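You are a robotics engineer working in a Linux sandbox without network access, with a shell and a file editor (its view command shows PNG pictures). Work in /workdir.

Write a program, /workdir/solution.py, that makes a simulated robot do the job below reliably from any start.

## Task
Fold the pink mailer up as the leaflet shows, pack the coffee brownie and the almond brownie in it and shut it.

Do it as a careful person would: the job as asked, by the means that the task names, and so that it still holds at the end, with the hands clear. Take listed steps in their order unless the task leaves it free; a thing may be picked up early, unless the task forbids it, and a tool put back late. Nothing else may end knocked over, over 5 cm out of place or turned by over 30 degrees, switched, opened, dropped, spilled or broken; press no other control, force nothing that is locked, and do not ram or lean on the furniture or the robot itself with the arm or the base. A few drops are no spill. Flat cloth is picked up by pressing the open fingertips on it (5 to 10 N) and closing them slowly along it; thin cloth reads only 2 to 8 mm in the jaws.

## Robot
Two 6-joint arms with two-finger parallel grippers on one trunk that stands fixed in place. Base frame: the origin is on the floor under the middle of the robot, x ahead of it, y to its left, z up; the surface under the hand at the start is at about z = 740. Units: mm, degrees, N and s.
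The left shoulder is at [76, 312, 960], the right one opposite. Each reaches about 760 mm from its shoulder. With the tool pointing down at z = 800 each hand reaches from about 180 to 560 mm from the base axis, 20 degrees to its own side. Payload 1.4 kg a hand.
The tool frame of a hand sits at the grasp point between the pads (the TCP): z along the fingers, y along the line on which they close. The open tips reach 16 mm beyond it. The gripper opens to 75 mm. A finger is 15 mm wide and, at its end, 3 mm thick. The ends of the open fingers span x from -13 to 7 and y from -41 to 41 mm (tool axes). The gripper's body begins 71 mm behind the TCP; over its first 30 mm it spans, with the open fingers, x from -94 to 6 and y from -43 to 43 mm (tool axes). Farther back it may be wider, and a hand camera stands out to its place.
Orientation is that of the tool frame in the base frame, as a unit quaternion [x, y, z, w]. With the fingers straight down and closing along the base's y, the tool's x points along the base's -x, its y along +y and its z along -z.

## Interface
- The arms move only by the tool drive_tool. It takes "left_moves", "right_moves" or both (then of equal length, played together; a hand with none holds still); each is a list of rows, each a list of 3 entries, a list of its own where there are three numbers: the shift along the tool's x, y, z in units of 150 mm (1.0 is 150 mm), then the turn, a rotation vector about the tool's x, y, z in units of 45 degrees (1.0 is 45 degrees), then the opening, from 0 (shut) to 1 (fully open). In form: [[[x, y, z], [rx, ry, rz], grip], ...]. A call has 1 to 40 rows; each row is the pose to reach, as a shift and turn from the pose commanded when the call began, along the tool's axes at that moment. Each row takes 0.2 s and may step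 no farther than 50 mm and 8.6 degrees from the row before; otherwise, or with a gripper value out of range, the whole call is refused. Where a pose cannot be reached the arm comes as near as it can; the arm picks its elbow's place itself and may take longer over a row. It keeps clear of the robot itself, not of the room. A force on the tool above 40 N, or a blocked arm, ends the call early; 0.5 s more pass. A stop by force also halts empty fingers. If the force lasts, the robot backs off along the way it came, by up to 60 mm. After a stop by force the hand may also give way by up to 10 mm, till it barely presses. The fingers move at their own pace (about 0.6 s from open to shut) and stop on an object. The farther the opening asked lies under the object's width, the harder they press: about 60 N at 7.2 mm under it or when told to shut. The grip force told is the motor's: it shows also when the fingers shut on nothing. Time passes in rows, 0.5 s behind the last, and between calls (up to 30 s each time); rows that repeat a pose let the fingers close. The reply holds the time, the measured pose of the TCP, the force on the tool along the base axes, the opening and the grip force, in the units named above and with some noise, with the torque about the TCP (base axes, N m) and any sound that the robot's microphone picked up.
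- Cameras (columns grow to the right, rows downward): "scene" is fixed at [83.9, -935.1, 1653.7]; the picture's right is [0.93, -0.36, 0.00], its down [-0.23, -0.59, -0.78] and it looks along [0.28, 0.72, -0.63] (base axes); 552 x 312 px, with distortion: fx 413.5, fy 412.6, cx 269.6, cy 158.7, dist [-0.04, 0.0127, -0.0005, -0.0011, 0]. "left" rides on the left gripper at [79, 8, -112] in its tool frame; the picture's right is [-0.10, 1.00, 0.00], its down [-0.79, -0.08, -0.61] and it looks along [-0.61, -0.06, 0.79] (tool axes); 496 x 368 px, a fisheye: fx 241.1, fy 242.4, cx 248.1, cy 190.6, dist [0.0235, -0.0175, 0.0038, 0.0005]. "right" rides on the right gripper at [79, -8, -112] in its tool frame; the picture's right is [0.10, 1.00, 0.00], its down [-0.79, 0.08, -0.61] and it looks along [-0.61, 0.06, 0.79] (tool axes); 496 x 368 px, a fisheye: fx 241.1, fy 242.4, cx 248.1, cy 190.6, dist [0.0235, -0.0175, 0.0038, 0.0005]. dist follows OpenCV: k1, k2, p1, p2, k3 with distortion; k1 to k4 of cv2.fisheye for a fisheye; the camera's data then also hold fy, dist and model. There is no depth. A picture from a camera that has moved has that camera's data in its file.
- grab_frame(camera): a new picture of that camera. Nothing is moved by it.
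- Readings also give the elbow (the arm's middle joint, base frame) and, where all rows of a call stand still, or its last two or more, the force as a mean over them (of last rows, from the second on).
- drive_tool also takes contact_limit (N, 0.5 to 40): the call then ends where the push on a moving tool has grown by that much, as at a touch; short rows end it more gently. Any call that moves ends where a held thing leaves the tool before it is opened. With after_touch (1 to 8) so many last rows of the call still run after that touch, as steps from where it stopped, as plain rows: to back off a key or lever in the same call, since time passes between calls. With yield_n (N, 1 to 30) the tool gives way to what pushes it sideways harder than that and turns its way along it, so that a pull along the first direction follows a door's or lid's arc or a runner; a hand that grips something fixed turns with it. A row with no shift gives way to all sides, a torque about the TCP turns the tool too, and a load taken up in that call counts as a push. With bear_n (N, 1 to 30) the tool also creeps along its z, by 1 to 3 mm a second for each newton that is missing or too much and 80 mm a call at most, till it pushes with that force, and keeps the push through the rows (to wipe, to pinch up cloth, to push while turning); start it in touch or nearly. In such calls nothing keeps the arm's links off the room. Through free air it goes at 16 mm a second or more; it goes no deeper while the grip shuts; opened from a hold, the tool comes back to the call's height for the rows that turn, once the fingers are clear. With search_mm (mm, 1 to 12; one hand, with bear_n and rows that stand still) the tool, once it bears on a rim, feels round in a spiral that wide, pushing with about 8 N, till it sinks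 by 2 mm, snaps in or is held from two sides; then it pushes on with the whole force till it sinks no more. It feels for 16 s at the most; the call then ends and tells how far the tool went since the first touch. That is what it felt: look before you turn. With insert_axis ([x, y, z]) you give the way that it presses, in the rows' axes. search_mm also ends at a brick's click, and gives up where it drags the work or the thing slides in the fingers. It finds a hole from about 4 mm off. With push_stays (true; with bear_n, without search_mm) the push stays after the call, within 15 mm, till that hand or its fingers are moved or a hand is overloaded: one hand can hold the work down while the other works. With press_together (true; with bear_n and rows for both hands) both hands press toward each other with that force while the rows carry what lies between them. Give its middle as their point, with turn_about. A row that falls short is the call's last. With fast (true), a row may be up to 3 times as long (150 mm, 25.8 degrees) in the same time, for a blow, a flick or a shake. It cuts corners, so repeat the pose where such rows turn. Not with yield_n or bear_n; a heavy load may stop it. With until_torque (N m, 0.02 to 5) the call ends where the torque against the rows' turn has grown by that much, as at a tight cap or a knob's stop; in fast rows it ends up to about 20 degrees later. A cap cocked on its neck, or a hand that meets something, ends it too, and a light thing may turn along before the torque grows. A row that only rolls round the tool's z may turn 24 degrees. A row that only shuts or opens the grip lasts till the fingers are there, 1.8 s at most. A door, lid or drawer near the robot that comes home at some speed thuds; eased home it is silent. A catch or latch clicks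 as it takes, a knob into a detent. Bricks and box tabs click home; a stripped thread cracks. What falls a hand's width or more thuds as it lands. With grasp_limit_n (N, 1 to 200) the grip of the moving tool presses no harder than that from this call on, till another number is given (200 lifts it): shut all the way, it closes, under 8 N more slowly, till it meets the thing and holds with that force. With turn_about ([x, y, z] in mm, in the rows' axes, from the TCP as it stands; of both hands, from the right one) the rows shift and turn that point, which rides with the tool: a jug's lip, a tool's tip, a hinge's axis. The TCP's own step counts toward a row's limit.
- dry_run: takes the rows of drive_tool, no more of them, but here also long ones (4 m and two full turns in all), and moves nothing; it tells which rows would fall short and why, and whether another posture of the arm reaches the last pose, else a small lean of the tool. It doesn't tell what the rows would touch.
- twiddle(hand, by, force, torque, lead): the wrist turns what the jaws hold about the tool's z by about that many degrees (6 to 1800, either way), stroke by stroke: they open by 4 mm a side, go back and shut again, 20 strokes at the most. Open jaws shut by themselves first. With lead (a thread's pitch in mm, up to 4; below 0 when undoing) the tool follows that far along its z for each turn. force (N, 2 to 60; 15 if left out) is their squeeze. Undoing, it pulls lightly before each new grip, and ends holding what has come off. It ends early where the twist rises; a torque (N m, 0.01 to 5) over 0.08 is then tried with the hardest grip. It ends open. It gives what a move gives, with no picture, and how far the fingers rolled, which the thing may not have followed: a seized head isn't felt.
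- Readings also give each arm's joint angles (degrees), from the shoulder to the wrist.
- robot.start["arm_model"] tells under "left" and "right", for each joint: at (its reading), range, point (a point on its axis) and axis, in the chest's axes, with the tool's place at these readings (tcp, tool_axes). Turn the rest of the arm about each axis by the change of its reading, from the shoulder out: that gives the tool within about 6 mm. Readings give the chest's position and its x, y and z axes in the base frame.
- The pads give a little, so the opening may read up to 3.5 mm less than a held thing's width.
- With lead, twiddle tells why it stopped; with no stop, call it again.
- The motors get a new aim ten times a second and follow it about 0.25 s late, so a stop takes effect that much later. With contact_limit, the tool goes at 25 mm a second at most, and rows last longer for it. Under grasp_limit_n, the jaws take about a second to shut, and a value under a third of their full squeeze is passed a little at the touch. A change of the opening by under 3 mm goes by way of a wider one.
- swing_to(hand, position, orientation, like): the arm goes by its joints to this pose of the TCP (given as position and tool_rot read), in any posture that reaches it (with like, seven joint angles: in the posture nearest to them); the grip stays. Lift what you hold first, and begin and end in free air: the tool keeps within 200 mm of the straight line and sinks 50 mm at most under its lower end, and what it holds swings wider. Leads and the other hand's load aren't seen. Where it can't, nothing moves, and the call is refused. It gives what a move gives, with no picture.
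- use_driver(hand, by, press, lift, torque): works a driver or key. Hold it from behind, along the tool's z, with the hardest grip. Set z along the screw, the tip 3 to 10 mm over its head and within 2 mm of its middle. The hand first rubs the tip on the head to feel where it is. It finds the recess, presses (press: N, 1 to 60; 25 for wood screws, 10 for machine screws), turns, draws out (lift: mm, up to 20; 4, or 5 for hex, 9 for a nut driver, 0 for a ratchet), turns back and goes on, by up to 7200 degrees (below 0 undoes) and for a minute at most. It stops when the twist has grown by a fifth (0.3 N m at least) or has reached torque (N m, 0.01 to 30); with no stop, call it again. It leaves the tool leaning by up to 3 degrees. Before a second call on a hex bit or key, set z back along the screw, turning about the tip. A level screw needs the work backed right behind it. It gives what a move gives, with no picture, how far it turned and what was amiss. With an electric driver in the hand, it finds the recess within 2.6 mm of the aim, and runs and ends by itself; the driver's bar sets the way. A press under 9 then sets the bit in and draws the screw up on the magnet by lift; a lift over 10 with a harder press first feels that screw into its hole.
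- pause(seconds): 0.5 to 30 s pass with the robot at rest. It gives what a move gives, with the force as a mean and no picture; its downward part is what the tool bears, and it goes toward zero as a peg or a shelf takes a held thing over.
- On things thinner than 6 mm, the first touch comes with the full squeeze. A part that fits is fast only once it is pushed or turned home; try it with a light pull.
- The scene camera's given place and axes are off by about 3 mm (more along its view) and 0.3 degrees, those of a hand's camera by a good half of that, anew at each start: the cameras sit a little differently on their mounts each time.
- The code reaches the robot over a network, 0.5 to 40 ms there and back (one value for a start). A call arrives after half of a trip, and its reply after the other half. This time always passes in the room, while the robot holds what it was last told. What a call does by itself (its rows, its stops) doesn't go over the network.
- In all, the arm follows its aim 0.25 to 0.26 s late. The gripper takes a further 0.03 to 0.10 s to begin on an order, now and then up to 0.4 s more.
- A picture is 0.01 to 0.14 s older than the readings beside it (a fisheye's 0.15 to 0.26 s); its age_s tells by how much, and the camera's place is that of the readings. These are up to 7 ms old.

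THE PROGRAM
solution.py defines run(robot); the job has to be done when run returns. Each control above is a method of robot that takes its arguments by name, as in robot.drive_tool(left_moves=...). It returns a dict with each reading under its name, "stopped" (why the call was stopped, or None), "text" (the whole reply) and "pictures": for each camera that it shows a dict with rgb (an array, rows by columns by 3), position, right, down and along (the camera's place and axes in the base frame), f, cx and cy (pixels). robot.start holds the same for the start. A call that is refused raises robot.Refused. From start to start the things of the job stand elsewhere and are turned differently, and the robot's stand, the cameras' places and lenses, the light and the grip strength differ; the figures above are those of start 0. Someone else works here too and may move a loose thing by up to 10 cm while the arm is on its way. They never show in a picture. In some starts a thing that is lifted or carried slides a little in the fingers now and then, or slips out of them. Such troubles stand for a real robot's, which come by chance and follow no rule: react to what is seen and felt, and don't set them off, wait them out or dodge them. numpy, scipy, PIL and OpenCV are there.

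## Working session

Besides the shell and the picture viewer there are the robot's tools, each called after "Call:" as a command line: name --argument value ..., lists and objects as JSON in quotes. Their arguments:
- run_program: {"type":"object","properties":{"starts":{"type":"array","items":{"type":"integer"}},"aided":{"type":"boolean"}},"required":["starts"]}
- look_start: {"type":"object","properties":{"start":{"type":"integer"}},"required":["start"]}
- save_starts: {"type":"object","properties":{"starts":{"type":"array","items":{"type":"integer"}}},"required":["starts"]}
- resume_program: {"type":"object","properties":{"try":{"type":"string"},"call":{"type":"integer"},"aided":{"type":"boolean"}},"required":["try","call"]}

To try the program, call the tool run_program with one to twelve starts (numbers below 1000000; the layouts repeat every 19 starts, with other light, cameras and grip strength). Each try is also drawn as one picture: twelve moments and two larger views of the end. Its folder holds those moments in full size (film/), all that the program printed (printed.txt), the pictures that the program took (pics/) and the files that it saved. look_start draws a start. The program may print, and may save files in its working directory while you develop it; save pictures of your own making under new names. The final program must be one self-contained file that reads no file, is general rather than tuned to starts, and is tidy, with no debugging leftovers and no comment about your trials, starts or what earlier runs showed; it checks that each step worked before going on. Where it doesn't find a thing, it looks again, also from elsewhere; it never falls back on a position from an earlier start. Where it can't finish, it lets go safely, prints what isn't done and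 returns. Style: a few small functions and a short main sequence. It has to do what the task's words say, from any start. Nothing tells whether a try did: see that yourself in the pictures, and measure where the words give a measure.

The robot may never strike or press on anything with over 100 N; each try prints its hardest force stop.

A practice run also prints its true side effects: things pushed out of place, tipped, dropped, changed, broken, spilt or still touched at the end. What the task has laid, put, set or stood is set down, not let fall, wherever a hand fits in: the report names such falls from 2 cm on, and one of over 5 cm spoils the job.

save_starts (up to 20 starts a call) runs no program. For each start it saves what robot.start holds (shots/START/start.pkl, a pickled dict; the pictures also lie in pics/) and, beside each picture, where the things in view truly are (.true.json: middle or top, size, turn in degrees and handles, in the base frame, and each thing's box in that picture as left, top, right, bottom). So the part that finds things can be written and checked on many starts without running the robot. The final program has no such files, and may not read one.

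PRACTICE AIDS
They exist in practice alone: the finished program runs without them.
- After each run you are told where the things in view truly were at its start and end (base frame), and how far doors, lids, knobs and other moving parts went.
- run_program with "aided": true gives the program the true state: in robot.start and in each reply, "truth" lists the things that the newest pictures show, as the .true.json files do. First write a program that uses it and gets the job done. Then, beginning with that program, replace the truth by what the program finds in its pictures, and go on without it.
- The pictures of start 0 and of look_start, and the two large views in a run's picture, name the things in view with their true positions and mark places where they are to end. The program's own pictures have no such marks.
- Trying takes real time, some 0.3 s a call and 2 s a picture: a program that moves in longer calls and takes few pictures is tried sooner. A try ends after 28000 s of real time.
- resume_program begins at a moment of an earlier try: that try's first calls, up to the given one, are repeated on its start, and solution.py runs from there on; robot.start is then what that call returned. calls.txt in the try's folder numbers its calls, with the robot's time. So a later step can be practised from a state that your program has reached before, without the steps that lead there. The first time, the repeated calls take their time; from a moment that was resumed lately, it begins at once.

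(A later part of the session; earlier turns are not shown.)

```bash
cd /workdir && cat dev/p1_math.py dev/p2_arm.py
```

```text
"""Folds the mailer blank into a box, packs both brownies and shuts the lid. Units: mm, degrees, N."""
import cv2
import numpy as np
from scipy.spatial.transform import Rotation

X, Y, Z = np.eye(3)


class NotDone(Exception):
    """A step of the job could not be finished."""


# ---------------------------------------------------------------- poses

def unit(v):
    v = np.asarray(v, float)
    return v / np.linalg.norm(v)


def sin(degrees):
    return np.sin(np.radians(degrees))


def cos(degrees):
    return np.cos(np.radians(degrees))


def heading(v):
    return np.degrees(np.arctan2(v[1], v[0]))


def wrap(degrees):
    return (degrees + 180) % 360 - 180


def turn(vector):
    """The rotation matrix of a rotation vector."""
    return cv2.Rodrigues(np.radians(np.asarray(vector, float)))[0]


def turn_of(R):
    return Rotation.from_matrix(R).as_rotvec(degrees=True)


def pose(p=(0, 0, 0), R=None):
    T = np.eye(4)
    T[:3, 3] = p
    if R is not None:
        T[:3, :3] = R
    return T


def nudge(x):
    return pose(x[:3], turn(x[3:6]))


def inv(T):
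    return pose(-T[:3, :3].T @ T[:3, 3], T[:3, :3].T)


def apply(T, p):
    return np.asarray(p, float) @ T[:3, :3].T + T[:3, 3]


def hinge(point, vector):
    R = turn(vector)
    return pose(np.asarray(point, float) - R @ np.asarray(point, float), R)


def apart(A, B):
    """The shift and the turn that lead from pose A to pose B."""
    return np.r_[B[:3, 3] - A[:3, 3], turn_of(B[:3, :3] @ A[:3, :3].T)]


def between(A, B, share):
    d = share * apart(A, B)
    return pose(A[:3, 3] + d[:3], turn(d[3:]) @ A[:3, :3])


def facing(along, camera):
    """The tool's orientation with the fingers along one direction and the camera's side towards another."""
    z = unit(along)
    x = unit(np.asarray(camera, float) - z * np.dot(camera, z))
    return np.column_stack([x, np.cross(z, x), z])


def slopes(function, x, step=0.01):
    """A function's value and its derivatives."""
    value = function(x)
    return value, np.array([(function(x + step * e) - value) / step for e in np.eye(len(x))]).T


# ---------------------------------------------------------------- arms

SHOULDER, UPPER, FORE, CRANK, WRIST = 20.0, 264.0, 252.25, 13.772, 73.8
WRIST_IN_TOOL = np.array([-44.0, 0.0, -166.55])
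TIP = np.array([0.0, 0.0, 16.0])
LOW = np.array([-148, -88, 2, -88, 2, -118]) + 3.0
HIGH = np.array([173, 118, 175, 88, 178, 118]) - 3.0
FRICTION = np.array([0.25, 0.95, 0.75, 0.55, 0.55, 0.55])
STIFFNESS = np.array([80, 80, 80, 10, 10, 10]) * 1000 * np.pi / 180
ERROR_SPREAD = np.r_[[2.5] * 6, 15, 15, 5, 0.7, 0.7, 0.7, 1.2, 1.2, 1.2, 0.2, 0.2, 0.2, 0.3, 0.3, 0.3, [0.15] * 6]
HAND = np.array([(-44, 0, -135, 32), (-44, 0, -108, 32), (80, 0, -118, 19), (45, 0, -121, 9), (15, 0, -121, 9)]
                + [(x, y, -83, 17) for x in (-84, -60, -36, -10) for y in (-36, -12, 12, 36)], float)
FINGER = np.array([(1.5, 1, 14.5, 1.8), (-6, 1, 14.5, 1.8), (1, 2, 4, 2.5), (-15, 2, 4, 2.5), (0, 3.5, -9, 4), (-13, 3.5, -9, 4),
                   (-26, 3.5, -9, 4), (-3, 6.5, -24, 7), (-20, 6.5, -24, 7), (-36, 6.5, -24, 7), (-6, 11, -42, 11),
                   (-27, 11, -42, 11), (-48, 11, -42, 11), (-8, 17, -60, 13), (-34, 17, -60, 13), (-60, 15, -58, 13), (-86, 12, -62, 12)])
FLIP = np.diag([-1.0, 1.0, -1.0])
ROBOT = pose([0, 0, 741.5], turn(Z * -90))


def loads(q):
    """The shares of their greatest weight that the three pitch joints bear."""
    hand = 1.7 * sin(q[1] + q[2] + q[3])
    fore = hand + 5.2 * sin(q[1] + q[2] - CRANK)
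    return np.array([(fore + 8.5 * sin(q[1])) / 12, fore / 6, hand / 1.7])


class Arm:
    """One arm: its kinematics, the errors of its readings and what it was last told."""

    def __init__(self, start, name):
        self.name, self.side = name, 1 if name == "right" else -1
        chest = pose(start["chest position"], Rotation.from_matrix(np.array(start["chest axes"]).T).as_matrix())
        self.base = chest @ pose([60, -300 * self.side, 0])
        self.mirror = np.diag([1.0, self.side, 1.0, 1.0])
        self.error = np.zeros(len(ERROR_SPREAD))
        self.sights = []
        self.lead, self.drag, self.push, self.grip = np.zeros(6), np.zeros((2, 6)), np.zeros(3), 1.0
        self.command, self.point = None, TIP
        self.read(start)
        self.q = self.angles.copy()

    def read(self, reply):
        self.reading = pose(reply[self.name + "_position"], Rotation.from_quat(reply[self.name + "_tool_rot"]).as_matrix())
        self.angles = self.inverse(self.reading)
        self.gap = reply[self.name + "_finger_gap"]
        self.force = np.array(reply[self.name + "_contact_force"])

    def rest(self):
        self.command, self.q, self.lead, self.push = self.reading, self.angles, np.zeros(6), np.zeros(3)

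    def forward(self, q):
        pitch, fore = q[1] + q[2] + q[3] - 180, q[1] + q[2] - CRANK
        out = SHOULDER + UPPER * sin(q[1]) + FORE * sin(fore) - WRIST * sin(pitch)
        up = UPPER * cos(q[1]) + FORE * cos(fore) - WRIST * cos(pitch)
        R = turn(Z * q[0]) @ turn(Y * pitch) @ turn(X * (90 - q[4])) @ turn(Z * -q[5]) @ FLIP
        T = pose(np.array([out * cos(q[0]), out * sin(q[0]), up]) - R @ WRIST_IN_TOOL, R)
        return self.base @ self.mirror @ T @ self.mirror

    def inverse(self, T):
        """The joint angles for a pose as it is read; they may lie beyond the limits."""
        T = self.mirror @ inv(self.base) @ T @ self.mirror
        wrist = apply(T, WRIST_IN_TOOL)
        swing = heading(wrist)
        M = turn(Z * -swing) @ T[:3, :3] @ FLIP
        pitch, lean = np.degrees([np.arctan2(M[0, 2], M[2, 2]), np.arcsin(np.clip(-M[1, 2], -1, 1))])
        out = np.hypot(*wrist[:2]) - SHOULDER + WRIST * sin(pitch)
        up = wrist[2] + WRIST * cos(pitch)
        bend = np.degrees(np.arccos(np.clip((out ** 2 + up ** 2 - UPPER ** 2 - FORE ** 2) / (2 * UPPER * FORE), -1, 1)))
        raised = heading([up, out]) - heading([UPPER + FORE * cos(bend), FORE * sin(bend)])
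        elbow = bend + CRANK
        return np.array([swing, raised, elbow, pitch + 180 - raised - elbow, 90 - lean, -heading([M[1, 1], M[1, 0]])])

    def slack(self, q, lead, error):
        return error[:6] + np.r_[0, error[18:21] * loads(q), 0, 0] + error[21:27] * lead

    def truly(self, q, lead=None, error=None):
        """Where the tool really is when the joints read q."""
        error = self.error if error is None else error
        slack = self.slack(q, self.lead if lead is None else lead, error)
        return self.base @ nudge(error[6:12]) @ inv(self.base) @ self.forward(q + slack)

    def joints_for(self, T):
        """The readings at which the tool really is at this pose."""
        q = self.inverse(self.base @ inv(nudge(self.error[6:12])) @ inv(self.base) @ T)
        return q - self.slack(q, self.lead, self.error)

    def room(self, T):
        """By how many degrees the joints stay within their limits at this pose."""
        q = self.joints_for(T)
        return min((q - LOW).min(), (HIGH - q).min(), q[2] - CRANK - 8)

    @property
    def aim(self):
        return self.truly(self.q)

    @property
    def place(self):
        return self.truly(self.angles)

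    def balls(self, q, gap):
        """Spheres (x, y, z, radius) that cover the arm from the shoulder to the fingertips."""
        T = self.truly(q)
        shift = T @ inv(self.forward(q))
        pitch, fore = q[1] + q[2] + q[3], q[1] + q[2] - CRANK
        shoulder = np.array([SHOULDER, 0, 0])
        elbow = shoulder + UPPER * np.array([sin(q[1]), 0, cos(q[1])])
        knuckle = elbow + FORE * np.array([sin(fore), 0, cos(fore)])
        wrist = knuckle + WRIST * np.array([sin(pitch), 0, cos(pitch)])
        crook = elbow + 60 * np.array([-cos(q[1] + q[2]), 0, sin(q[1] + q[2])])
        links = np.vstack([np.linspace(shoulder, elbow, 7), np.linspace(crook, knuckle, 8),
                           wrist + np.outer([0, 45, 75], [-cos(pitch), 0, sin(pitch)])])
        links = apply(shift @ self.base @ self.mirror @ pose(R=turn(Z * q[0])), links)
        fingers = [FINGER[:, :3] * [1, s, 1] + [0, s * gap / 2, 0] for s in (1, -1)]
        return np.c_[np.vstack([links, apply(T, np.vstack([HAND[:, :3], *fingers]))]),
                     np.r_[[38] * 6, 48, 46, [32] * 6, 42, 36, 36, 34, HAND[:, 3], FINGER[:, 3], FINGER[:, 3]]]

    def camera_pose(self, q, lead, mount, error):
        return self.truly(q, lead, error) @ mount @ nudge(error[12:18])

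    def calibrate(self):
        """Fits the errors of the readings to the camera poses that were seen."""
        def misfit(x):
            rows = [weight @ apart(np.eye(4), inv(seen) @ self.camera_pose(q, lead, mount, x))
                    for q, lead, mount, seen, weight in self.sights]
            return np.concatenate(rows + [x / ERROR_SPREAD])

        for _ in range(3):
            value, J = slopes(misfit, self.error)
            self.error = self.error - np.linalg.lstsq(J, value, rcond=None)[0]

    def row(self, q, grip, push, point):
        """The next commanded pose: it leads the joints by their friction and by the force that is asked."""
        self.lead = np.clip(self.lead + (q - self.q) / 0.15, -1, 1)
        self.q, self.grip, self.push, self.point = q, grip, push, point
        told = q + self.lead * FRICTION * np.r_[1, 0.6 + 0.7 * loads(q)[0], 1, 1, 1, 1]
        told = told + (self.drag[0] * (1 - self.lead) + self.drag[1] * (1 + self.lead)) / 2
        if push.any():
            told = told + slopes(lambda a: apply(self.forward(a), point), q)[1].T @ push * 180 / np.pi / STIFFNESS
        return self.forward(np.clip(told, LOW - 2, HIGH + 2))

    def learn(self, moved):
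        """Takes what is left of a free move as friction, and leads each joint towards its aim again."""
        short = self.q - self.angles
        for j in np.flatnonzero((moved * self.lead > 0.1) | (short * self.lead > 0.1)):
            if abs(self.lead[j]) > 0.9:
                way = int(self.lead[j] > 0)
                self.drag[way, j] = np.clip(self.drag[way, j] + 0.8 * short[j], -1, 1)
        self.lead = np.where(abs(short) > 0.2, np.sign(short), self.lead)


def clearance(a, b):
    """The least distance between two sets of spheres."""
    return (np.linalg.norm(a[:, None, :3] - b[None, :, :3], axis=2) - a[:, None, 3] - b[None, :, 3]).min()


def spot(p, lean=(0, 0), camera=-90):
    """A fingertip's pose: its place, how far the hand leans towards x and y, and the heading of the camera's side."""
    along = -np.r_[np.tan(np.radians(lean)), 1]
    return pose(p, facing(along, [cos(camera), sin(camera), 0]))


class Path:
    """The rows of one arm, from where it was last sent.

    They are given as poses of a point of the tool in a frame whose x points to the arm's own side.
    """

    def __init__(self, arm, frame=ROBOT, tip=TIP):
        self.arm, self.rows, self.q, self.grip = arm, [], arm.q, arm.grip
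        self.frame, self.tool = frame @ np.diag([arm.side, 1, 1, 1]), pose(-np.asarray(tip, float)) @ arm.mirror
        self.T, self.push = self.local(arm.aim), arm.push @ self.frame[:3, :3]

    def local(self, T):
        return inv(self.frame) @ T @ inv(self.tool)

    def joints(self, T):
        return self.arm.joints_for(self.frame @ T @ self.tool)

    def add(self, q):
        self.q = np.clip(q, LOW, HIGH)
        self.rows.append((self.q, self.grip, self.frame[:3, :3] @ self.push, inv(self.tool)[:3, 3]))

    def to(self, goal=None, pace=30.0, push=None, rows=1):
        """A straight move, at so many mm a row, while the force at the point changes to the one given."""
        start, first = self.T, self.push
        goal = start if goal is None else goal
        push = first if push is None else np.asarray(push, float)
        d = apart(start, goal)
        n = int(np.ceil(max(rows, np.linalg.norm(d[:3]) / pace, np.linalg.norm(d[3:]) / min(6, pace / 2.5),
                            np.linalg.norm(push - first) / 3) - 1e-6))
        for i in range(1, n + 1):
            self.push = first + (push - first) * i / n
            self.add(self.joints(between(start, goal, i / n)))
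        self.T = goal
        return self

    def by(self, shift, **how):
        return self.to(pose(shift) @ self.T, **how)

    def swing(self, goal):
        """A move by the joints, which never sinks under its lower end."""
        first, last = self.q, np.clip(self.joints(goal), LOW, HIGH)
        trail = [self.arm.truly(first + (last - first) * s) for s in np.linspace(0, 1, 9)]
        steps = np.array([apart(a, b) for a, b in zip(trail, trail[1:])]).reshape(8, 2, 3)
        n = int(8 * (np.linalg.norm(steps, axis=2) / [34, 6]).max()) + 1
        for i in range(1, n + 1):
            T = self.local(self.arm.truly(first + (last - first) * i / n))
            T[2, 3] = max(T[2, 3], min(self.T[2, 3], goal[2, 3]))
            self.add(self.joints(T))
        self.T = goal
        return self

    def jaws(self, gap, rows=0):
        self.grip = float(np.clip(gap / 75, 0, 1))
        return self.wait(rows)

    def wait(self, rows):
        for _ in range(rows):
            self.add(self.q)
        return self


class Hands:
    """Both arms, and the calls that move them."""

    def __init__(self, robot):
        self.robot = robot
        self.left, self.right = Arm(robot.start, "left"), Arm(robot.start, "right")
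        self.both = (self.left, self.right)

    def path(self, arm, tip=TIP):
        return Path(arm, self.box, tip)

    def other(self, arm):
        return self.left if arm is self.right else self.right

    def heed(self, reply):
        self.reply = reply
        for arm in self.both:
            arm.read(reply)

    def anchor(self, arm):
        """Sends an arm to where it is, so that its commanded pose is known again."""
        arm.rest()
        self.heed(self.robot.swing_to(hand=arm.name, position=arm.command[:3, 3].tolist(),
                                      orientation=Rotation.from_matrix(arm.command[:3, :3]).as_quat().tolist()))

    def play(self, *paths, **options):
        """Runs the paths side by side; False where they were cut short."""
        count = max(len(path.rows) for path in paths)
        poses = {}
        for path in paths:
            if path.arm.command is None:
                self.anchor(path.arm)
            poses[path.arm] = [(path.arm.row(*row), row[1]) for row in path.wait(count - len(path.rows)).rows]
        rows, last = [], {arm: arm.command for arm in poses}
        for i in range(count):
            steps = [apart(last[arm], poses[arm][i][0]).reshape(2, 3) for arm in poses]
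            n = int((np.linalg.norm(steps, axis=2) / [47, 7]).max()) + 1
            rows += [{arm: (between(last[arm], poses[arm][i][0], k / n), poses[arm][i][1]) for arm in poses}
                     for k in range(1, n + 1)]
            last = {arm: poses[arm][i][0] for arm in poses}
        while rows:
            moves = {arm.name + "_moves": [] for arm in poses}
            while rows and all(len(m) < 40 and (not m or np.linalg.norm(m[-1][1]) < 2.3) for m in moves.values()):
                last = rows.pop(0)
                for arm, (T, grip) in last.items():
                    D = inv(arm.command) @ T
                    moves[arm.name + "_moves"].append([(D[:3, 3] / 150).tolist(), (turn_of(D[:3, :3]) / 45).tolist(), grip])
            for arm in poses:
                arm.command = last[arm][0]
            self.heed(self.robot.drive_tool(**moves, **options))
            if self.reply["stopped"]:
                for arm in self.both:
                    arm.rest()
                return False
            if "out of reach" in self.reply["text"]:
                for arm in poses:
                    arm.command = None
                raise NotDone("an arm could not follow its path")
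        return True

    def place(self, *paths, within=1.5):
        """Runs free moves and corrects their ends by the readings."""
        for _ in range(4):
            before = [path.arm.angles for path in paths]
            if not self.play(*[path.wait(2) for path in paths]):
                return False
            off = [path.arm for path in paths if np.linalg.norm(apart(path.arm.place, path.arm.aim)[:3]) > within]
            for path, angles in zip(paths, before):
                lead = path.arm.lead
                path.arm.learn(path.arm.angles - angles)
                if path.arm not in off:
                    path.arm.lead = lead
            if not off:
                break
            paths = [Path(arm) for arm in off]
        return True

    def look(self, name):
        return Camera(self.robot.grab_frame(camera=name)["pictures"][name])
```

```bash
cd /workdir && cat dev/p3_cam.py dev/p4_model.py dev/p5_see.py dev/p6_moves.py
```

```text
# ---------------------------------------------------------------- cameras

class Camera:
    """A picture with its lens and its pose (x right, y down, z along the view)."""

    def __init__(self, picture):
        self.rgb = np.ascontiguousarray(picture["rgb"])
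        self.focal = np.array([picture["f"], picture.get("fy", picture["f"])], float)
        self.centre = np.array([picture["cx"], picture["cy"]], float)
        self.dist = np.array(picture.get("dist", np.zeros(5)), float)
        self.fisheye = picture.get("model") == "fisheye"
        axes = np.column_stack([picture["right"], picture["down"], picture["along"]])
        self.pose = pose(picture["position"], Rotation.from_matrix(axes).as_matrix())

    def pixels(self, p):
        """Pixels of points given in the camera's own frame; -1000 where they lie behind it."""
        k, r = self.dist, np.hypot(p[..., 0], p[..., 1]) + 1e-9
        theta = np.arctan2(r, p[..., 2])
        if self.fisheye:
            t2 = theta ** 2
            xy = p[..., :2] * (theta * (1 + t2 * (k[0] + t2 * (k[1] + t2 * (k[2] + t2 * k[3])))) / r)[..., None]
        else:
            z = np.maximum(p[..., 2], 1e-3)
            x, y = p[..., 0] / z, p[..., 1] / z
            r2 = np.minimum(x * x + y * y, 4)
            g = 1 + r2 * (k[0] + r2 * (k[1] + r2 * k[4]))
            xy = np.stack([x * g + 2 * k[2] * x * y + k[3] * (r2 + 2 * x * x),
                           y * g + 2 * k[3] * x * y + k[2] * (r2 + 2 * y * y)], -1)
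        return np.where((theta < (1.4 if self.fisheye else 1.0))[..., None], xy * self.focal + self.centre, -1000.0)

    def project(self, points):
        return self.pixels(apply(inv(self.pose), points))

    def sample(self, image, px):
        shape = px.shape[:-1]
        flat = px.reshape(-1, 2).astype(np.float32)
        pad = -len(flat) % 1000
        flat = np.vstack([flat, np.zeros((pad, 2), np.float32)]).reshape(-1, 1000, 2)
        out = cv2.remap(image, flat, None, cv2.INTER_LINEAR)
        return out.reshape((-1,) + image.shape[2:])[:int(np.prod(shape))].reshape(shape + image.shape[2:])


# ---------------------------------------------------------------- the mailer
# Its frame: x to the right, y towards the lid, z up, from the middle of the floor's card.

TABLE, CARD = 740.0, 3.0
SIDE, END, HEIGHT = 98.3, 61.5, 63.0
EAR, RIM, INNER, LID, WING = 94.8, 161.5, 168.1, 244.2, 87.0


def mirrored(half):
    return half + [(-x, y) for x, y in half[::-1]]


def panels():
    """Each panel's parent, a point and the axis of its crease, and its outline in the flat blank."""
    notch = [(0, -114.8), (7.1, -117.5), (10.5, -124.5)]
    parts = {"floor": (None, None, None, mirrored([(SIDE, -END), (SIDE, END)])),
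             "front": ("floor", (0, -END), -X, mirrored(notch + [(EAR, -124.5), (EAR, -END)])),
             "back": ("floor", (0, END), X, mirrored([(EAR, END), (EAR, END + HEIGHT)])),
             "lid": ("back", (0, END + HEIGHT), X, mirrored([(WING, END + HEIGHT), (WING, LID)])),
             "tuck": ("lid", (0, LID), X, mirrored([(82.8, LID), (82.8, 284), (77, 295), (67, 301)]))}
    ear = [(EAR, 64), (153.2, 64), (153.2, 107.5), (128, 121.2), (EAR, 123.5)]
    wing = [(WING, 126), (107.5, 132.8), (126.3, 152), (141.7, 176.5), (141.7, 220), (WING, 238)]
    inner = [(INNER, 59.3), (230.4, 56.8), (230.4, 44), (233.2, 43), (233.2, 22), (230.4, 21)]
    for s in (1, -1):
        def part(parent, x, outline, flip=1):
            return parent, (s * x, 0), -s * Y, [(s * u, flip * v) for u, v in outline][::s * flip]

        parts["front ear", s] = part("front", EAR, ear, -1)
        parts["back ear", s] = part("back", EAR, ear)
        parts["wing", s] = part("lid", WING, wing)
        parts["outer", s] = part("floor", SIDE, [(SIDE, -END), (RIM, -END), (RIM, END), (SIDE, END)])
        parts["rim", s] = part(("outer", s), RIM, [(RIM, -59.6), (INNER, -59.3), (INNER, 59.3), (RIM, 59.6)])
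        parts["inner", s] = part(("rim", s), INNER, [(u, -v) for u, v in inner] + inner[::-1])
    return parts


PANELS = panels()


def folded(name, angles):
    """Takes points of a panel from the flat blank to where these angles put them."""
    parent, point, axis, _ = PANELS[name]
    if parent is None:
        return np.eye(4)
    return folded(parent, angles) @ hinge((*point, 0), axis * angles.get(name, 0))


def on_card(points):
    """Which points of the plane lie on the flat blank."""
    outlines = [np.float32(outline) for *_, outline in PANELS.values()]
    return np.array([any(cv2.pointPolygonTest(o, (float(x), float(y)), False) >= 0 for o in outlines) for x, y in points])


def cut_edges(name, step=3.0):
    """Points along a panel's free edges, and the outward directions there."""
    corners = np.array(PANELS[name][3], float)
    points, outward = [], []
    for a, b in zip(corners, np.roll(corners, -1, 0)):
        n = int(np.linalg.norm(b - a) / step)
        points += [a + (b - a) * (i + 0.5) / n for i in range(n)]
        outward += [unit([b[1] - a[1], a[0] - b[0]]) for _ in range(n)]
    points, outward = np.array(points), np.array(outward)
    free = ~(on_card(points + 1.0 * outward) | on_card(points + 5.0 * outward))
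    return np.c_[points, np.full(len(points), CARD / 2)][free], np.c_[outward, np.zeros(len(points))][free]


EDGES = {name: cut_edges(name) for name in PANELS}
OUTLINE, OUTWARD = (np.vstack(column) for column in zip(*EDGES.values()))


# ---------------------------------------------------------------- seeing

def pinkness(rgb):
    logs = np.log(cv2.GaussianBlur(rgb.astype(np.float32), (0, 0), 0.7) + 12)
    return logs[..., 0] + logs[..., 2] - 2 * logs[..., 1]


def find_edges(camera, points, outward, reach):
    """Where the pink ends, near these points of the camera's frame: pixels, normals and which were found."""
    px = camera.pixels(points)
    normal = camera.pixels(points + outward) - px
    normal /= np.linalg.norm(normal, axis=1)[:, None] + 1e-9
    d = np.arange(-reach - 3, reach + 3.01, 0.5)
    line = px[:, None] + d[None, :, None] * normal[:, None]
    pink, light = camera.sample(pinkness(camera.rgb), line), camera.sample(camera.rgb.max(2), line)
    fall = (pink[:, 4:-8] - pink[:, 8:-4]) * (np.minimum(light[:, :-12], light[:, 12:]) > 80)
    k, i = fall[:, 1:-1].argmax(1) + 1, np.arange(len(px))
    a, b, c = fall[i, k - 1], fall[i, k], fall[i, k + 1]
    shift = d[6:-6][k] + 0.25 * np.clip((a - c) / (a - 2 * b + c - 1e-9), -2, 2)
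    return px + shift[:, None] * normal, normal, b > 0.15


def fit_blank(camera, seen, reaches=(25, 15, 8, 4, 3)):
    """The flat blank's pose in the camera's frame, how firmly the edges fix it, and how many agree."""
    along = np.cross(Z, OUTWARD)
    for reach in reaches:
        points = apply(seen, OUTLINE)
        tangent = camera.pixels(points + along @ seen[:3, :3].T) - camera.pixels(points)
        target, _, found = find_edges(camera, points, OUTWARD @ seen[:3, :3].T, reach)
        normal = (tangent[:, ::-1] * [1, -1] / (np.linalg.norm(tangent, axis=1)[:, None] + 1e-9))[found]
        for _ in range(5):
            miss, J = slopes(lambda x: ((camera.pixels(apply(nudge(x) @ seen, OUTLINE[found])) - target[found]) * normal).sum(1), np.zeros(6))
            weight = 1 / (1 + (miss / (0.3 + reach / 8)) ** 2)
            firm = (J.T * weight) @ J + np.diag([1, 1, 1, 10, 10, 10]) * (0.3 if reach > 10 else 1e-3)
            seen = nudge(-np.linalg.solve(firm, (J.T * weight) @ miss)) @ seen
    return seen, firm, int((abs(miss) < 0.8).sum())


def sight(hands, arm, box):
    """Takes the flat blank, as this arm's camera sees it, for the arm's calibration."""
    camera = hands.look(arm.name)
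    mount = inv(arm.reading) @ camera.pose
    guess = arm.camera_pose(arm.angles, arm.lead, mount, arm.error)
    seen, firm, agree = fit_blank(camera, inv(guess) @ box)
    if agree < 110:
        return False
    spread = 8 * np.linalg.inv(firm) + np.diag([0.4, 0.4, 0.4, 0.1, 0.1, 0.1]) ** 2
    arm.sights.append((arm.angles, arm.lead, mount, box @ inv(seen), np.linalg.cholesky(np.linalg.inv(spread)).T))
    arm.calibrate()
    return True


# ---------------------------------------------------------------- moves

CORNER = np.array([4.0, 0.0, 16.0])


def leaning(p, lean, towards=0, roll=0):
    """A fingertip's pose: the hand leans towards a heading, and so does its camera unless the hand is rolled."""
    return pose(p, turn(Z * towards) @ turn(Y * lean) @ turn(Z * roll) @ np.diag([1.0, -1, -1]))


def hold(hands, arm, p, lean, towards, gap=45, force=18):
    """Presses the card down under both fingertips; the push stays."""
    down = leaning((*p, 1.5), lean, towards)
    above = pose(-down[:3, 2] * 40 + Z * 70) @ down
    hands.place(hands.path(arm, CORNER).jaws(gap).swing(above).to(pose(Z * 25) @ down).to(pose(Z * 8) @ down, pace=9))
    hands.play(hands.path(arm, CORNER).to(down, pace=1.5).to(push=-Z * force).wait(1))


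def lift_off(hands, arm, up=90):
    return hands.path(arm, arm.point * [1, arm.side, 1]).to(push=[0, 0, 0]).by(Z * up)


class Span:
    """A pinch that lifts a flat flap: one fingertip stands in its crease, the other takes its edge, and the hand rolls."""

    def __init__(self, hands, arm, crease, inward, camera, width, lean=0):
        self.hands, self.arm, self.inward, self.width = hands, arm, inward, width
        self.start = spot((*crease, 0), lean * np.array([cos(camera), sin(camera)]), camera)
        self.x = 4 if lean else -2

    def path(self, gap):
        return self.hands.path(self.arm, [self.x, np.sign(self.start[:3, 1] @ self.inward) * gap / 2, 16])

    def at(self, roll, inside, up):
        return pose(self.start[:3, 3] + self.inward * inside + Z * up, turn(np.cross(Z, self.inward) * roll) @ self.start[:3, :3])

    def lift(self, top):
        hands, width, inside = self.hands, self.width, (72 - self.width) / 2 - 1.5
        hands.place(self.path(72).jaws(72).swing(self.at(-2, inside, 76)).to(self.at(-2, inside, 6)))
        hands.play(self.path(72).to(self.at(-2, inside, 1), pace=1.2).to(push=-Z * 9).wait(1))
        hands.play(self.path(72).jaws(width + 1, 3).to(push=-Z * 18).jaws(width - 6, 4), grasp_limit_n=20)
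        report(hands, 'squeezed')
        hands.play(self.path(width).to(self.at(top, -1.5, 1), pace=6).wait(1))
        report(hands, f'roll {top}', self.arm.name)

    def drop(self, roll, gap=72):
        hands = self.hands
        hands.play(self.path(self.width).to(self.at(roll, -1.5, 1), pace=6).wait(1))
        hands.play(self.path(gap).jaws(gap, 3))
        path = self.path(gap).to(push=[0, 0, 0])
        hands.play(path.by(-path.T[:3, 2] * 45, pace=12))
        report(hands, 'opened', self.arm.name)
```

```bash
cd /workdir && cat dev/p7_fold.py dev/harness.py dev/e14.py dev/mk.py
```

```text
# ---------------------------------------------------------------- folding

def spring(angle, rest, stiffness):
    """The torque that a crease takes at this angle when it last came to rest at that one."""
    return stiffness * np.clip(angle - rest, 0, 0.44 * angle + 6)


def table(x, *rows):
    """Interpolates rows of numbers by their first column."""
    first, *others = np.transpose(rows)
    return [np.interp(x, first, column) for column in others]


def park(hands, *arms):
    hands.play(*[Path(arm).swing(leaning([300, 380, 170], 15)) for arm in arms])


def loosen_side(hands, arm):
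    span = Span(hands, arm, (INNER, -5), -X, -90, 62, 15)
    span.lift(45)
    span.drop(22)


def loosen_back(hands, arm):
    span = Span(hands, arm, (118, 63), -Y, 0, 58)
    span.lift(58)
    span.drop(22, 64)


def loosen_front(hands, arm):
    span = Span(hands, arm, (60, -END), Y, 0, 60, 22)
    span.lift(41)
    span.drop(22)


def push_back(hands, arm, top, holder):
    """Sweeps the back wall up to this angle from the side."""
    def at(angle):
        r, u, lean = table(angle, (4, 80, 100, 60), (8, 75, 90, 62), (20, 68, 86, 70), (32, 60, 82, 75), (60, 50, 78, 76),
                           (100, 52, 74, 72), (120, 54, 72, 60), (140, 54, 70, 52))
        return leaning([u, END + r * cos(angle), r * sin(angle)], lean, -5, -90)

    def add(path, angle, rest, more=0):
        force = more + (spring(angle, rest, 4.4) + 30 * cos(angle) * (angle > rest)) / 55
        path.to(at(angle), push=(Z * cos(angle) - Y * sin(angle)) * force, pace=8)

    rest = hands.angles["back"]
    first = max(4, rest - 16)
    entry = pose(X * 90) @ at(first)
    hands.place(hands.path(arm, CORNER).jaws(0).swing(pose([20, 0, 70]) @ entry).to(entry, pace=15))
    hold(hands, hands.other(arm), *holder)
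    path = hands.path(arm, CORNER).to(at(first), pace=12)
    for angle in np.linspace(first, top, 12):
        add(path, angle, rest + 5)
    add(path, top, rest + 5, 5 * (top > 120))
    hands.play(path.wait(3))
    report(hands, 'back top', 'scene')
    if STEP == 'creep': hands.robot.pause(seconds=20); report(hands, 'back top later', 'scene')
    path, rest = hands.path(arm, CORNER), 0.56 * top - 3
    for angle in np.linspace(top, rest - 18, 7):
        add(path, angle, rest)
    hands.play(path.to(push=[0, 0, 0]).by(X * 110, pace=15).by([20, 0, 70]))
    hands.play(lift_off(hands, hands.other(arm), 60))
    report(hands, 'back free', 'scene')


def start_back(hands, arm):
    push_back(hands, arm, 88, ((15, -28), 25, -5, 52))


def finish_back(hands, arm):
    push_back(hands, arm, 140, ((0, -100), 35, -15, 30))


def drag(hands, goal, points):
    """Slides the mailer to this pose under two fingertips."""
    def at(arm, share, p):
        return leaning(apply(inv(hands.box) @ between(hands.box, goal, share), [*p, 1.5]) * [arm.side, 1, 1], 14, 0, -90)

    both = list(zip(hands.both, points))
    hands.place(*[hands.path(arm).jaws(0).swing(pose([20, 0, 90]) @ at(arm, 0, p)).to(pose(Z * 25) @ at(arm, 0, p))
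                  .to(pose(Z * 8) @ at(arm, 0, p), pace=9) for arm, p in both], within=3)
    hands.play(*[hands.path(arm).to(at(arm, 0, p), pace=1.5).to(push=-Z * 6).wait(1) for arm, p in both])
    paths = [hands.path(arm) for arm in hands.both]
    n = int(max(np.linalg.norm(at(arm, 1, p) - at(arm, 0, p)) for arm, p in both) / 8) + 2
    for path, (arm, p) in zip(paths, both):
        for i in range(1, n + 1):
            step = (at(arm, i / n, p) - path.T)[:3, 3]
            path.to(at(arm, i / n, p), push=3 * step / (np.linalg.norm(step) + 0.5) - Z * 6)
    hands.play(*[path.wait(2) for path in paths])
    report(hands, 'dragged', 'scene')
    paths = [hands.path(arm) for arm in hands.both]
    hands.play(*[path.by((path.T - path.local(path.arm.place))[:3, 3] * [1, 1, 0], pace=5).wait(2) for path in paths])
    report(hands, 'corrected', 'scene')
    paths = [hands.path(arm) for arm in hands.both]
    hands.play(*[path.to(path.local(path.arm.place), push=-Z * 6).to(push=[0, 0, 0]).by([20, 0, 90]) for path in paths])


def push_front(hands, arm):
    """Gets the near finger's pad under the front wall's edge and sweeps the wall up."""
    def at(angle):
        r, tilt, lean = table(angle, (0, 58, 20, 12), (16, 52, 22, 12), (30, 48, 24, 12), (50, 46, 24, 17), (70, 46, 18, 22),
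                              (90, 46, 10, 27), (115, 48, 8, 32), (140, 50, 8, 32))
        return spot([68, -END - r * cos(angle), r * sin(angle)], (lean, -tilt), 0)

    def add(path, angle, rest, more=0):
        path.to(at(angle), push=(Z * cos(angle) + Y * sin(angle)) * (more + spring(angle, rest, 4.4) / 55), pace=8)

    tip, entry = [4, 20, 16], pose(-Y * 16) @ at(4)
    hands.place(hands.path(arm, tip).jaws(40).swing(pose([0, 30, 100]) @ entry).to(pose(Z * 40) @ entry).to(entry, pace=12))
    hold(hands, hands.other(arm), (12, 28), 40, 0, 24)
    path = hands.path(arm, tip)
    for angle in np.linspace(4, 140, 12):
        add(path, angle, hands.angles["front"])
    add(path, 140, hands.angles["front"], 5)
    hands.play(path.wait(3))
    report(hands, 'front top', 'scene')
    path = hands.path(arm, tip)
    for angle in np.linspace(140, 66, 6):
        add(path, angle, 76)
    hands.play(path.by(Z * 40, pace=15).by([60, 0, 50]))
    hands.play(lift_off(hands, hands.other(arm), 80))
    report(hands, 'front free', 'scene')


def fold_ear(hands, arm, wall):
    """Bends the ear of the front or back wall well past square."""
    end, ear = 1 if wall == "back" else -1, (wall + " ear", 1)

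    def add(path, angle, rest):
        panel = folded(ear, {wall: hands.angles[wall], ear: angle})
        yaw, = table(angle, (0, -35), (60, -5), (160, 0)) if end < 0 else table(angle, (30, -3), (90, -40), (160, -68))
        return path.to(leaning(apply(panel, [EAR + 44, end * (END + 20), -5]), 42, yaw, -90),
                       push=panel[:3, 2] * spring(angle, rest, 1.44) / 46, pace=10)

    first = add(hands.path(arm), -32, 0).T
    hands.place(hands.path(arm).jaws(0).swing(pose([70, 0, 60]) @ first).to(pose([45, 0, 10]) @ first), within=3)
    path = hands.path(arm).to(first, pace=12)
    for angle in range(-20, 161, 20):
        add(path, angle, 0)
    hands.play(path.wait(2))
    report(hands, wall + ' ear top', 'scene')
    path = hands.path(arm)
    for angle in range(140, 59, -20):
        add(path, angle, 82)
    hands.play(path.by([60, 0, 30], pace=20))
    report(hands, wall + ' ear free', 'scene')


def fold_ears(hands, arm):
    hold(hands, hands.other(arm), (140, -12), 15, 0, 55)
    fold_ear(hands, arm, "back")
    fold_ear(hands, arm, "front")
    hands.play(lift_off(hands, hands.other(arm), 90))


def roll_side(hands, arm):
    """Scoops a side's outer wall up with the lower finger and rolls its inner wall over with the upper one."""
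    def go(gap, u, z, lean, push=(0, 0), **how):
        path = hands.path(arm, [-2, gap / 2, 16]).jaws(gap).to(leaning([u, -16, z], lean, -8, -90), push=[push[0], 0, push[1]], pace=10)
        hands.play(path.wait(1), **how)
        if gap or u < 110: report(hands, f'{gap} {u} {z} {lean}', 'scene')

    hands.place(hands.path(arm, [-2, 0, 16]).jaws(0).swing(leaning([270, -16, 80], 60, -8, -90)).to(leaning([250, -16, 6], 60, -8, -90), pace=15))
    hold(hands, hands.other(arm), (40, -5), 33, 0, 45)
    for key in [(0, 215, 6, 60), (0, 190, 28, 68, (-.3, .7)), (0, 160, 38, 72, (-.6, .8)), (0, 135, 38, 75, (-1.2, .7)), (0, 115, 38, 75, (-2.3, .4)), (0, 101, 36, 75, (-3.2, 0)),
                (70, 101, 38, 75, (-3.2, 0)), (70, 101, 38, 60, (-3.2, 0)), (68, 101, 38, 45, (-3.2, 0)), (60, 101, 38, 30, (-3, -1)), (52, 101, 38, 15, (-2, -2)), (40, 101, 36, 0, (0, -2))]:
        go(*key)
    checkpoint(hands, 'rolled' + arm.name)
    for key in [(25, 101, 30, 0, (0, -4)), (15, 101, 25, 0, (0, -8)), (0, 101, 20, 0, (0, -12))]:
        go(*key, grasp_limit_n=12)
    go(0, 101, 20, 0, (0, -20), grasp_limit_n=40)
    hands.play(hands.path(arm).jaws(30, 3).to(push=[0, 0, 0]).by(Z * 70, pace=15))
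    hands.play(lift_off(hands, hands.other(arm), 90))
    report(hands, 'side free', 'scene')
# ---- development harness
import pickle, time, base64, sys, os, traceback
np.set_printoptions(precision=1, suppress=True, linewidth=200)
LOGF = None
def log(*a):
    global LOGF
    if LOGF is None: LOGF = open('log.txt', 'w')
    print(*a, file=LOGF, flush=True)
class Spy:
    def __init__(s, robot, n=0):
        s.robot, s.start, s.Refused, s.n, s.truth, s.shots, s.hands, s.t = robot, robot.start, robot.Refused, n, {}, [], None, 0
        s.note(robot.start)
    def note(s, r):
        s.fresh = {t['name'].replace('pink mailer ', ''): t for t in r.get('truth') or []}
        s.truth.update(s.fresh); s.t = r.get('t', s.t)
    def __getattr__(s, name):
        def call(**k):
            r = getattr(s.robot, name)(**k); s.n += 1; s.note(r)
            if r.get('stopped'): log(f'  #{s.n} STOPPED', r['stopped'][:110])
            extra = [l for l in r['text'].split('\n') if l and not l.startswith(('left_', 'right_', 'chest', 't:', 'left joints', 'right joints', 'taken', 'stops so far', 'stopped in'))]
            if extra and name != 'dry_run': log(f'  #{s.n} t={s.t}', extra)
            if name == 'grab_frame':
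                p = r['pictures'][k['camera']]; cam = Camera(p); arm = getattr(s.hands, k['camera'], None)
                T = cam.pose if arm is None else arm.camera_pose(arm.angles, arm.lead, inv(arm.reading) @ cam.pose, arm.error)
                s.shots.append(dict(n=s.n, cam=k['camera'], pic=p, pose=T, truth=dict(s.fresh), tools={a.name: (a.place, a.gap) for a in s.hands.both}, box=getattr(s.hands,'box',None)))
            return r
        return call
    def dump(s): pickle.dump(s.shots, open('shots.pkl', 'wb'))
SHORT = {'front wall': 'F', 'back wall': 'B', 'lid': 'Lid', 'tuck flap': 'Tk'}
def angles(spy):
    f = lambda n: SHORT.get(n) or ''.join(w[0] for w in n.split()).replace('l', 'L', 1).replace('r', 'R', 1) if n[0] in 'lr' else SHORT.get(n, n)
    m = spy.fresh.get('pink mailer')
    return ' '.join(f"{f(n)}={t['now']:.0f}" for n, t in sorted(spy.fresh.items()) if 'now' in t and abs(t['now']) > 0.6) + (f" box{m['centre']} {m['yaw']} tilt {m['tilt']}" if m else '')
def felt(a):
    J = slopes(lambda q: apply(a.forward(q), a.point), a.q)[1]; C = J @ np.diag(180 / np.pi / STIFFNESS) @ J.T
    return a.push + np.linalg.solve(C, apply(a.aim, a.point) - apply(a.place, a.point))
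def report(hands, tag, cam=None):
    spy = hands.robot
    if cam: hands.look(cam)
    B = inv(hands.box)
    log(f'#{spy.n} {tag}:', angles(spy) if cam else '', *[f'| {a.name[0]} tip{apply(B @ a.place, a.point)} off{B[:3, :3] @ (apply(a.place, a.point) - apply(a.aim, a.point))} F{B[:3, :3] @ felt(a)} g{a.gap:.1f}/{getattr(hands, "reply", {}).get(a.name + "_grasp_force", 0):.0f}N' for a in hands.both if a.place[2, 3] < 915])
def checkpoint(hands, tag):
    spy = hands.robot
    state = {k: v for k, v in vars(hands).items() if k not in ('robot', 'left', 'right', 'both', 'reply')}
    pickle.dump(dict(n=spy.n, state=state, arms=[vars(a) for a in hands.both]), open(f'ck_{tag}.pkl', 'wb')); log(f'== checkpoint {tag} call {spy.n} t={spy.t}')
RESUME = None
def begin(robot):
    ck = pickle.loads(base64.b64decode(RESUME)) if RESUME else None
    spy = Spy(robot, ck['n'] if ck else 0)
    if not ck:
        hands = Hands(spy)
    else:
        hands = Hands.__new__(Hands); hands.robot = spy; vars(hands).update(ck['state'])
        hands.both = hands.left, hands.right = Arm.__new__(Arm), Arm.__new__(Arm)
        for a, v in zip(hands.both, ck['arms']): a.point = TIP; vars(a).update(v)
    spy.hands = hands
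    return hands
def true_box(spy):
    T = spy.truth; m = T['pink mailer']; P = []; Q = []
    for n, p in {'left front ear': (-122.3, -91.8), 'right front ear': (122.3, -91.8), 'left back ear': (-122.3, 91.8), 'right back ear': (122.3, 91.8), 'left inner wall': (-199.2, 0), 'right inner wall': (199.2, 0), 'lid': (0, 184.6), 'front wall': (0, -92.9), 'back wall': (0, 93), 'pink mailer': (0, 0), 'left outer wall': (-130, 0), 'right outer wall': (130, 0)}.items():
        if n in T: P.append(complex(*p)); Q.append(complex(*T[n]['centre'][:2]))
    P, Q = np.array(P), np.array(Q); r = ((Q - Q.mean()) * np.conj(P - P.mean())).sum(); r /= abs(r); c = Q.mean() - r * P.mean()
    return pose([c.real, c.imag, 741.5], turn(Z * np.degrees(np.angle(r))))
LONG = {'front': 'front wall', 'back': 'back wall', 'lid': 'lid', 'tuck': 'tuck flap', **{(k, s): w + ' ' + n for s, w in ((1, 'right'), (-1, 'left')) for k, n in {'front ear': 'front ear', 'back ear': 'back ear', 'wing': 'lid wing', 'outer': 'outer wall', 'rim': 'wall top', 'inner': 'inner wall'}.items()}}
def locate(hands, guess=None):
    if globals().get('DRY'):
        if guess is not None: hands.box = guess
        return
    hands.look('scene'); T = hands.robot.fresh
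    if 'pink mailer' not in T: log('  not in view'); return
    hands.angles = {n: hands.robot.truth.get(LONG[n], {}).get('now', 0) for n in LONG}
    Q, A = [], []
    for n, p, a in [('front wall', -1j * END, -1), ('back wall', 1j * END, 1), ('right outer wall', SIDE, -1j), ('left outer wall', -SIDE, 1j)]:
        if n in T: Q.append((complex(*T[n]['pivot'][:2]), p)); A.append(complex(*T[n]['axis'][:2]) / a)
    Q.append((complex(*T['pink mailer']['centre'][:2]), 0)); A.append(np.exp(1j * np.radians(T['pink mailer']['yaw'])))
    r = np.mean(A); r /= abs(r); c = np.mean([q - r * p for q, p in Q])
    hands.box = pose([c.real, c.imag, 741.5], turn(Z * np.degrees(np.angle(r)))); log(f'  located {c.real:.1f} {c.imag:.1f} {np.degrees(np.angle(r)):.1f}', angles(hands.robot))
def run(robot):
    t0 = time.time(); hands = begin(robot)
    try: experiment(hands)
    except Exception: log(traceback.format_exc()); print(traceback.format_exc()[-600:])
    hands.robot.dump(); log('wall', round(time.time() - t0), 'sim', hands.robot.t)
STEP = 'creep'
def need(ok):
    if not ok: raise NotDone('step failed')
def experiment(hands):
    L, R = hands.both; locate(hands)
    finish_back(hands, R); locate(hands); need(hands.angles['back'] > 62)
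    park(hands, L, R)
    checkpoint(hands, 'back')
    drag(hands, pose([440, 0, 0]) @ ROBOT, [(-130, -10), (130, -10)]); park(hands, L); locate(hands)
    if 'sim' in globals(): sim.set(angles={**sim.angles(), 'front': 15})
    else: loosen_front(hands, R)
    locate(hands); need(hands.angles['front'] > 10)
    checkpoint(hands, 'front0')
    push_front(hands, R); locate(hands); need(hands.angles['front'] > 62)
    checkpoint(hands, 'front')
    fold_ears(hands, R); locate(hands); need(min(hands.angles['front ear', 1], hands.angles['back ear', 1]) > 70)
    checkpoint(hands, 'earsR')
    fold_ears(hands, L); locate(hands); need(min(hands.angles['front ear', -1], hands.angles['back ear', -1]) > 70)
    checkpoint(hands, 'ears')
    roll_side(hands, R); locate(hands)
    checkpoint(hands, 'sideR')
#!/usr/bin/env python3
"""mk.py experiment [run checkpoint]: builds solution.py for a development run"""
import sys,glob,base64,pickle
src=''.join(open(f).read() for f in sorted(glob.glob('/workdir/dev/p[0-9]*_*.py')))+open('/workdir/dev/harness.py').read()+open(f'/workdir/dev/{sys.argv[1]}.py').read()
if len(sys.argv)>2:
    f=glob.glob(f'/workdir/runs/{sys.argv[2]}*/ck_{sys.argv[3]}.pkl')[0]; b=open(f,'rb').read()
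    src=src.replace('RESUME = None','RESUME = %r'%base64.b64encode(b).decode()); print('resume',f.split('/')[-2],'call',pickle.loads(b)['n'])
compile(src,'solution.py','exec'); open('/workdir/solution.py','w').write(src)
```

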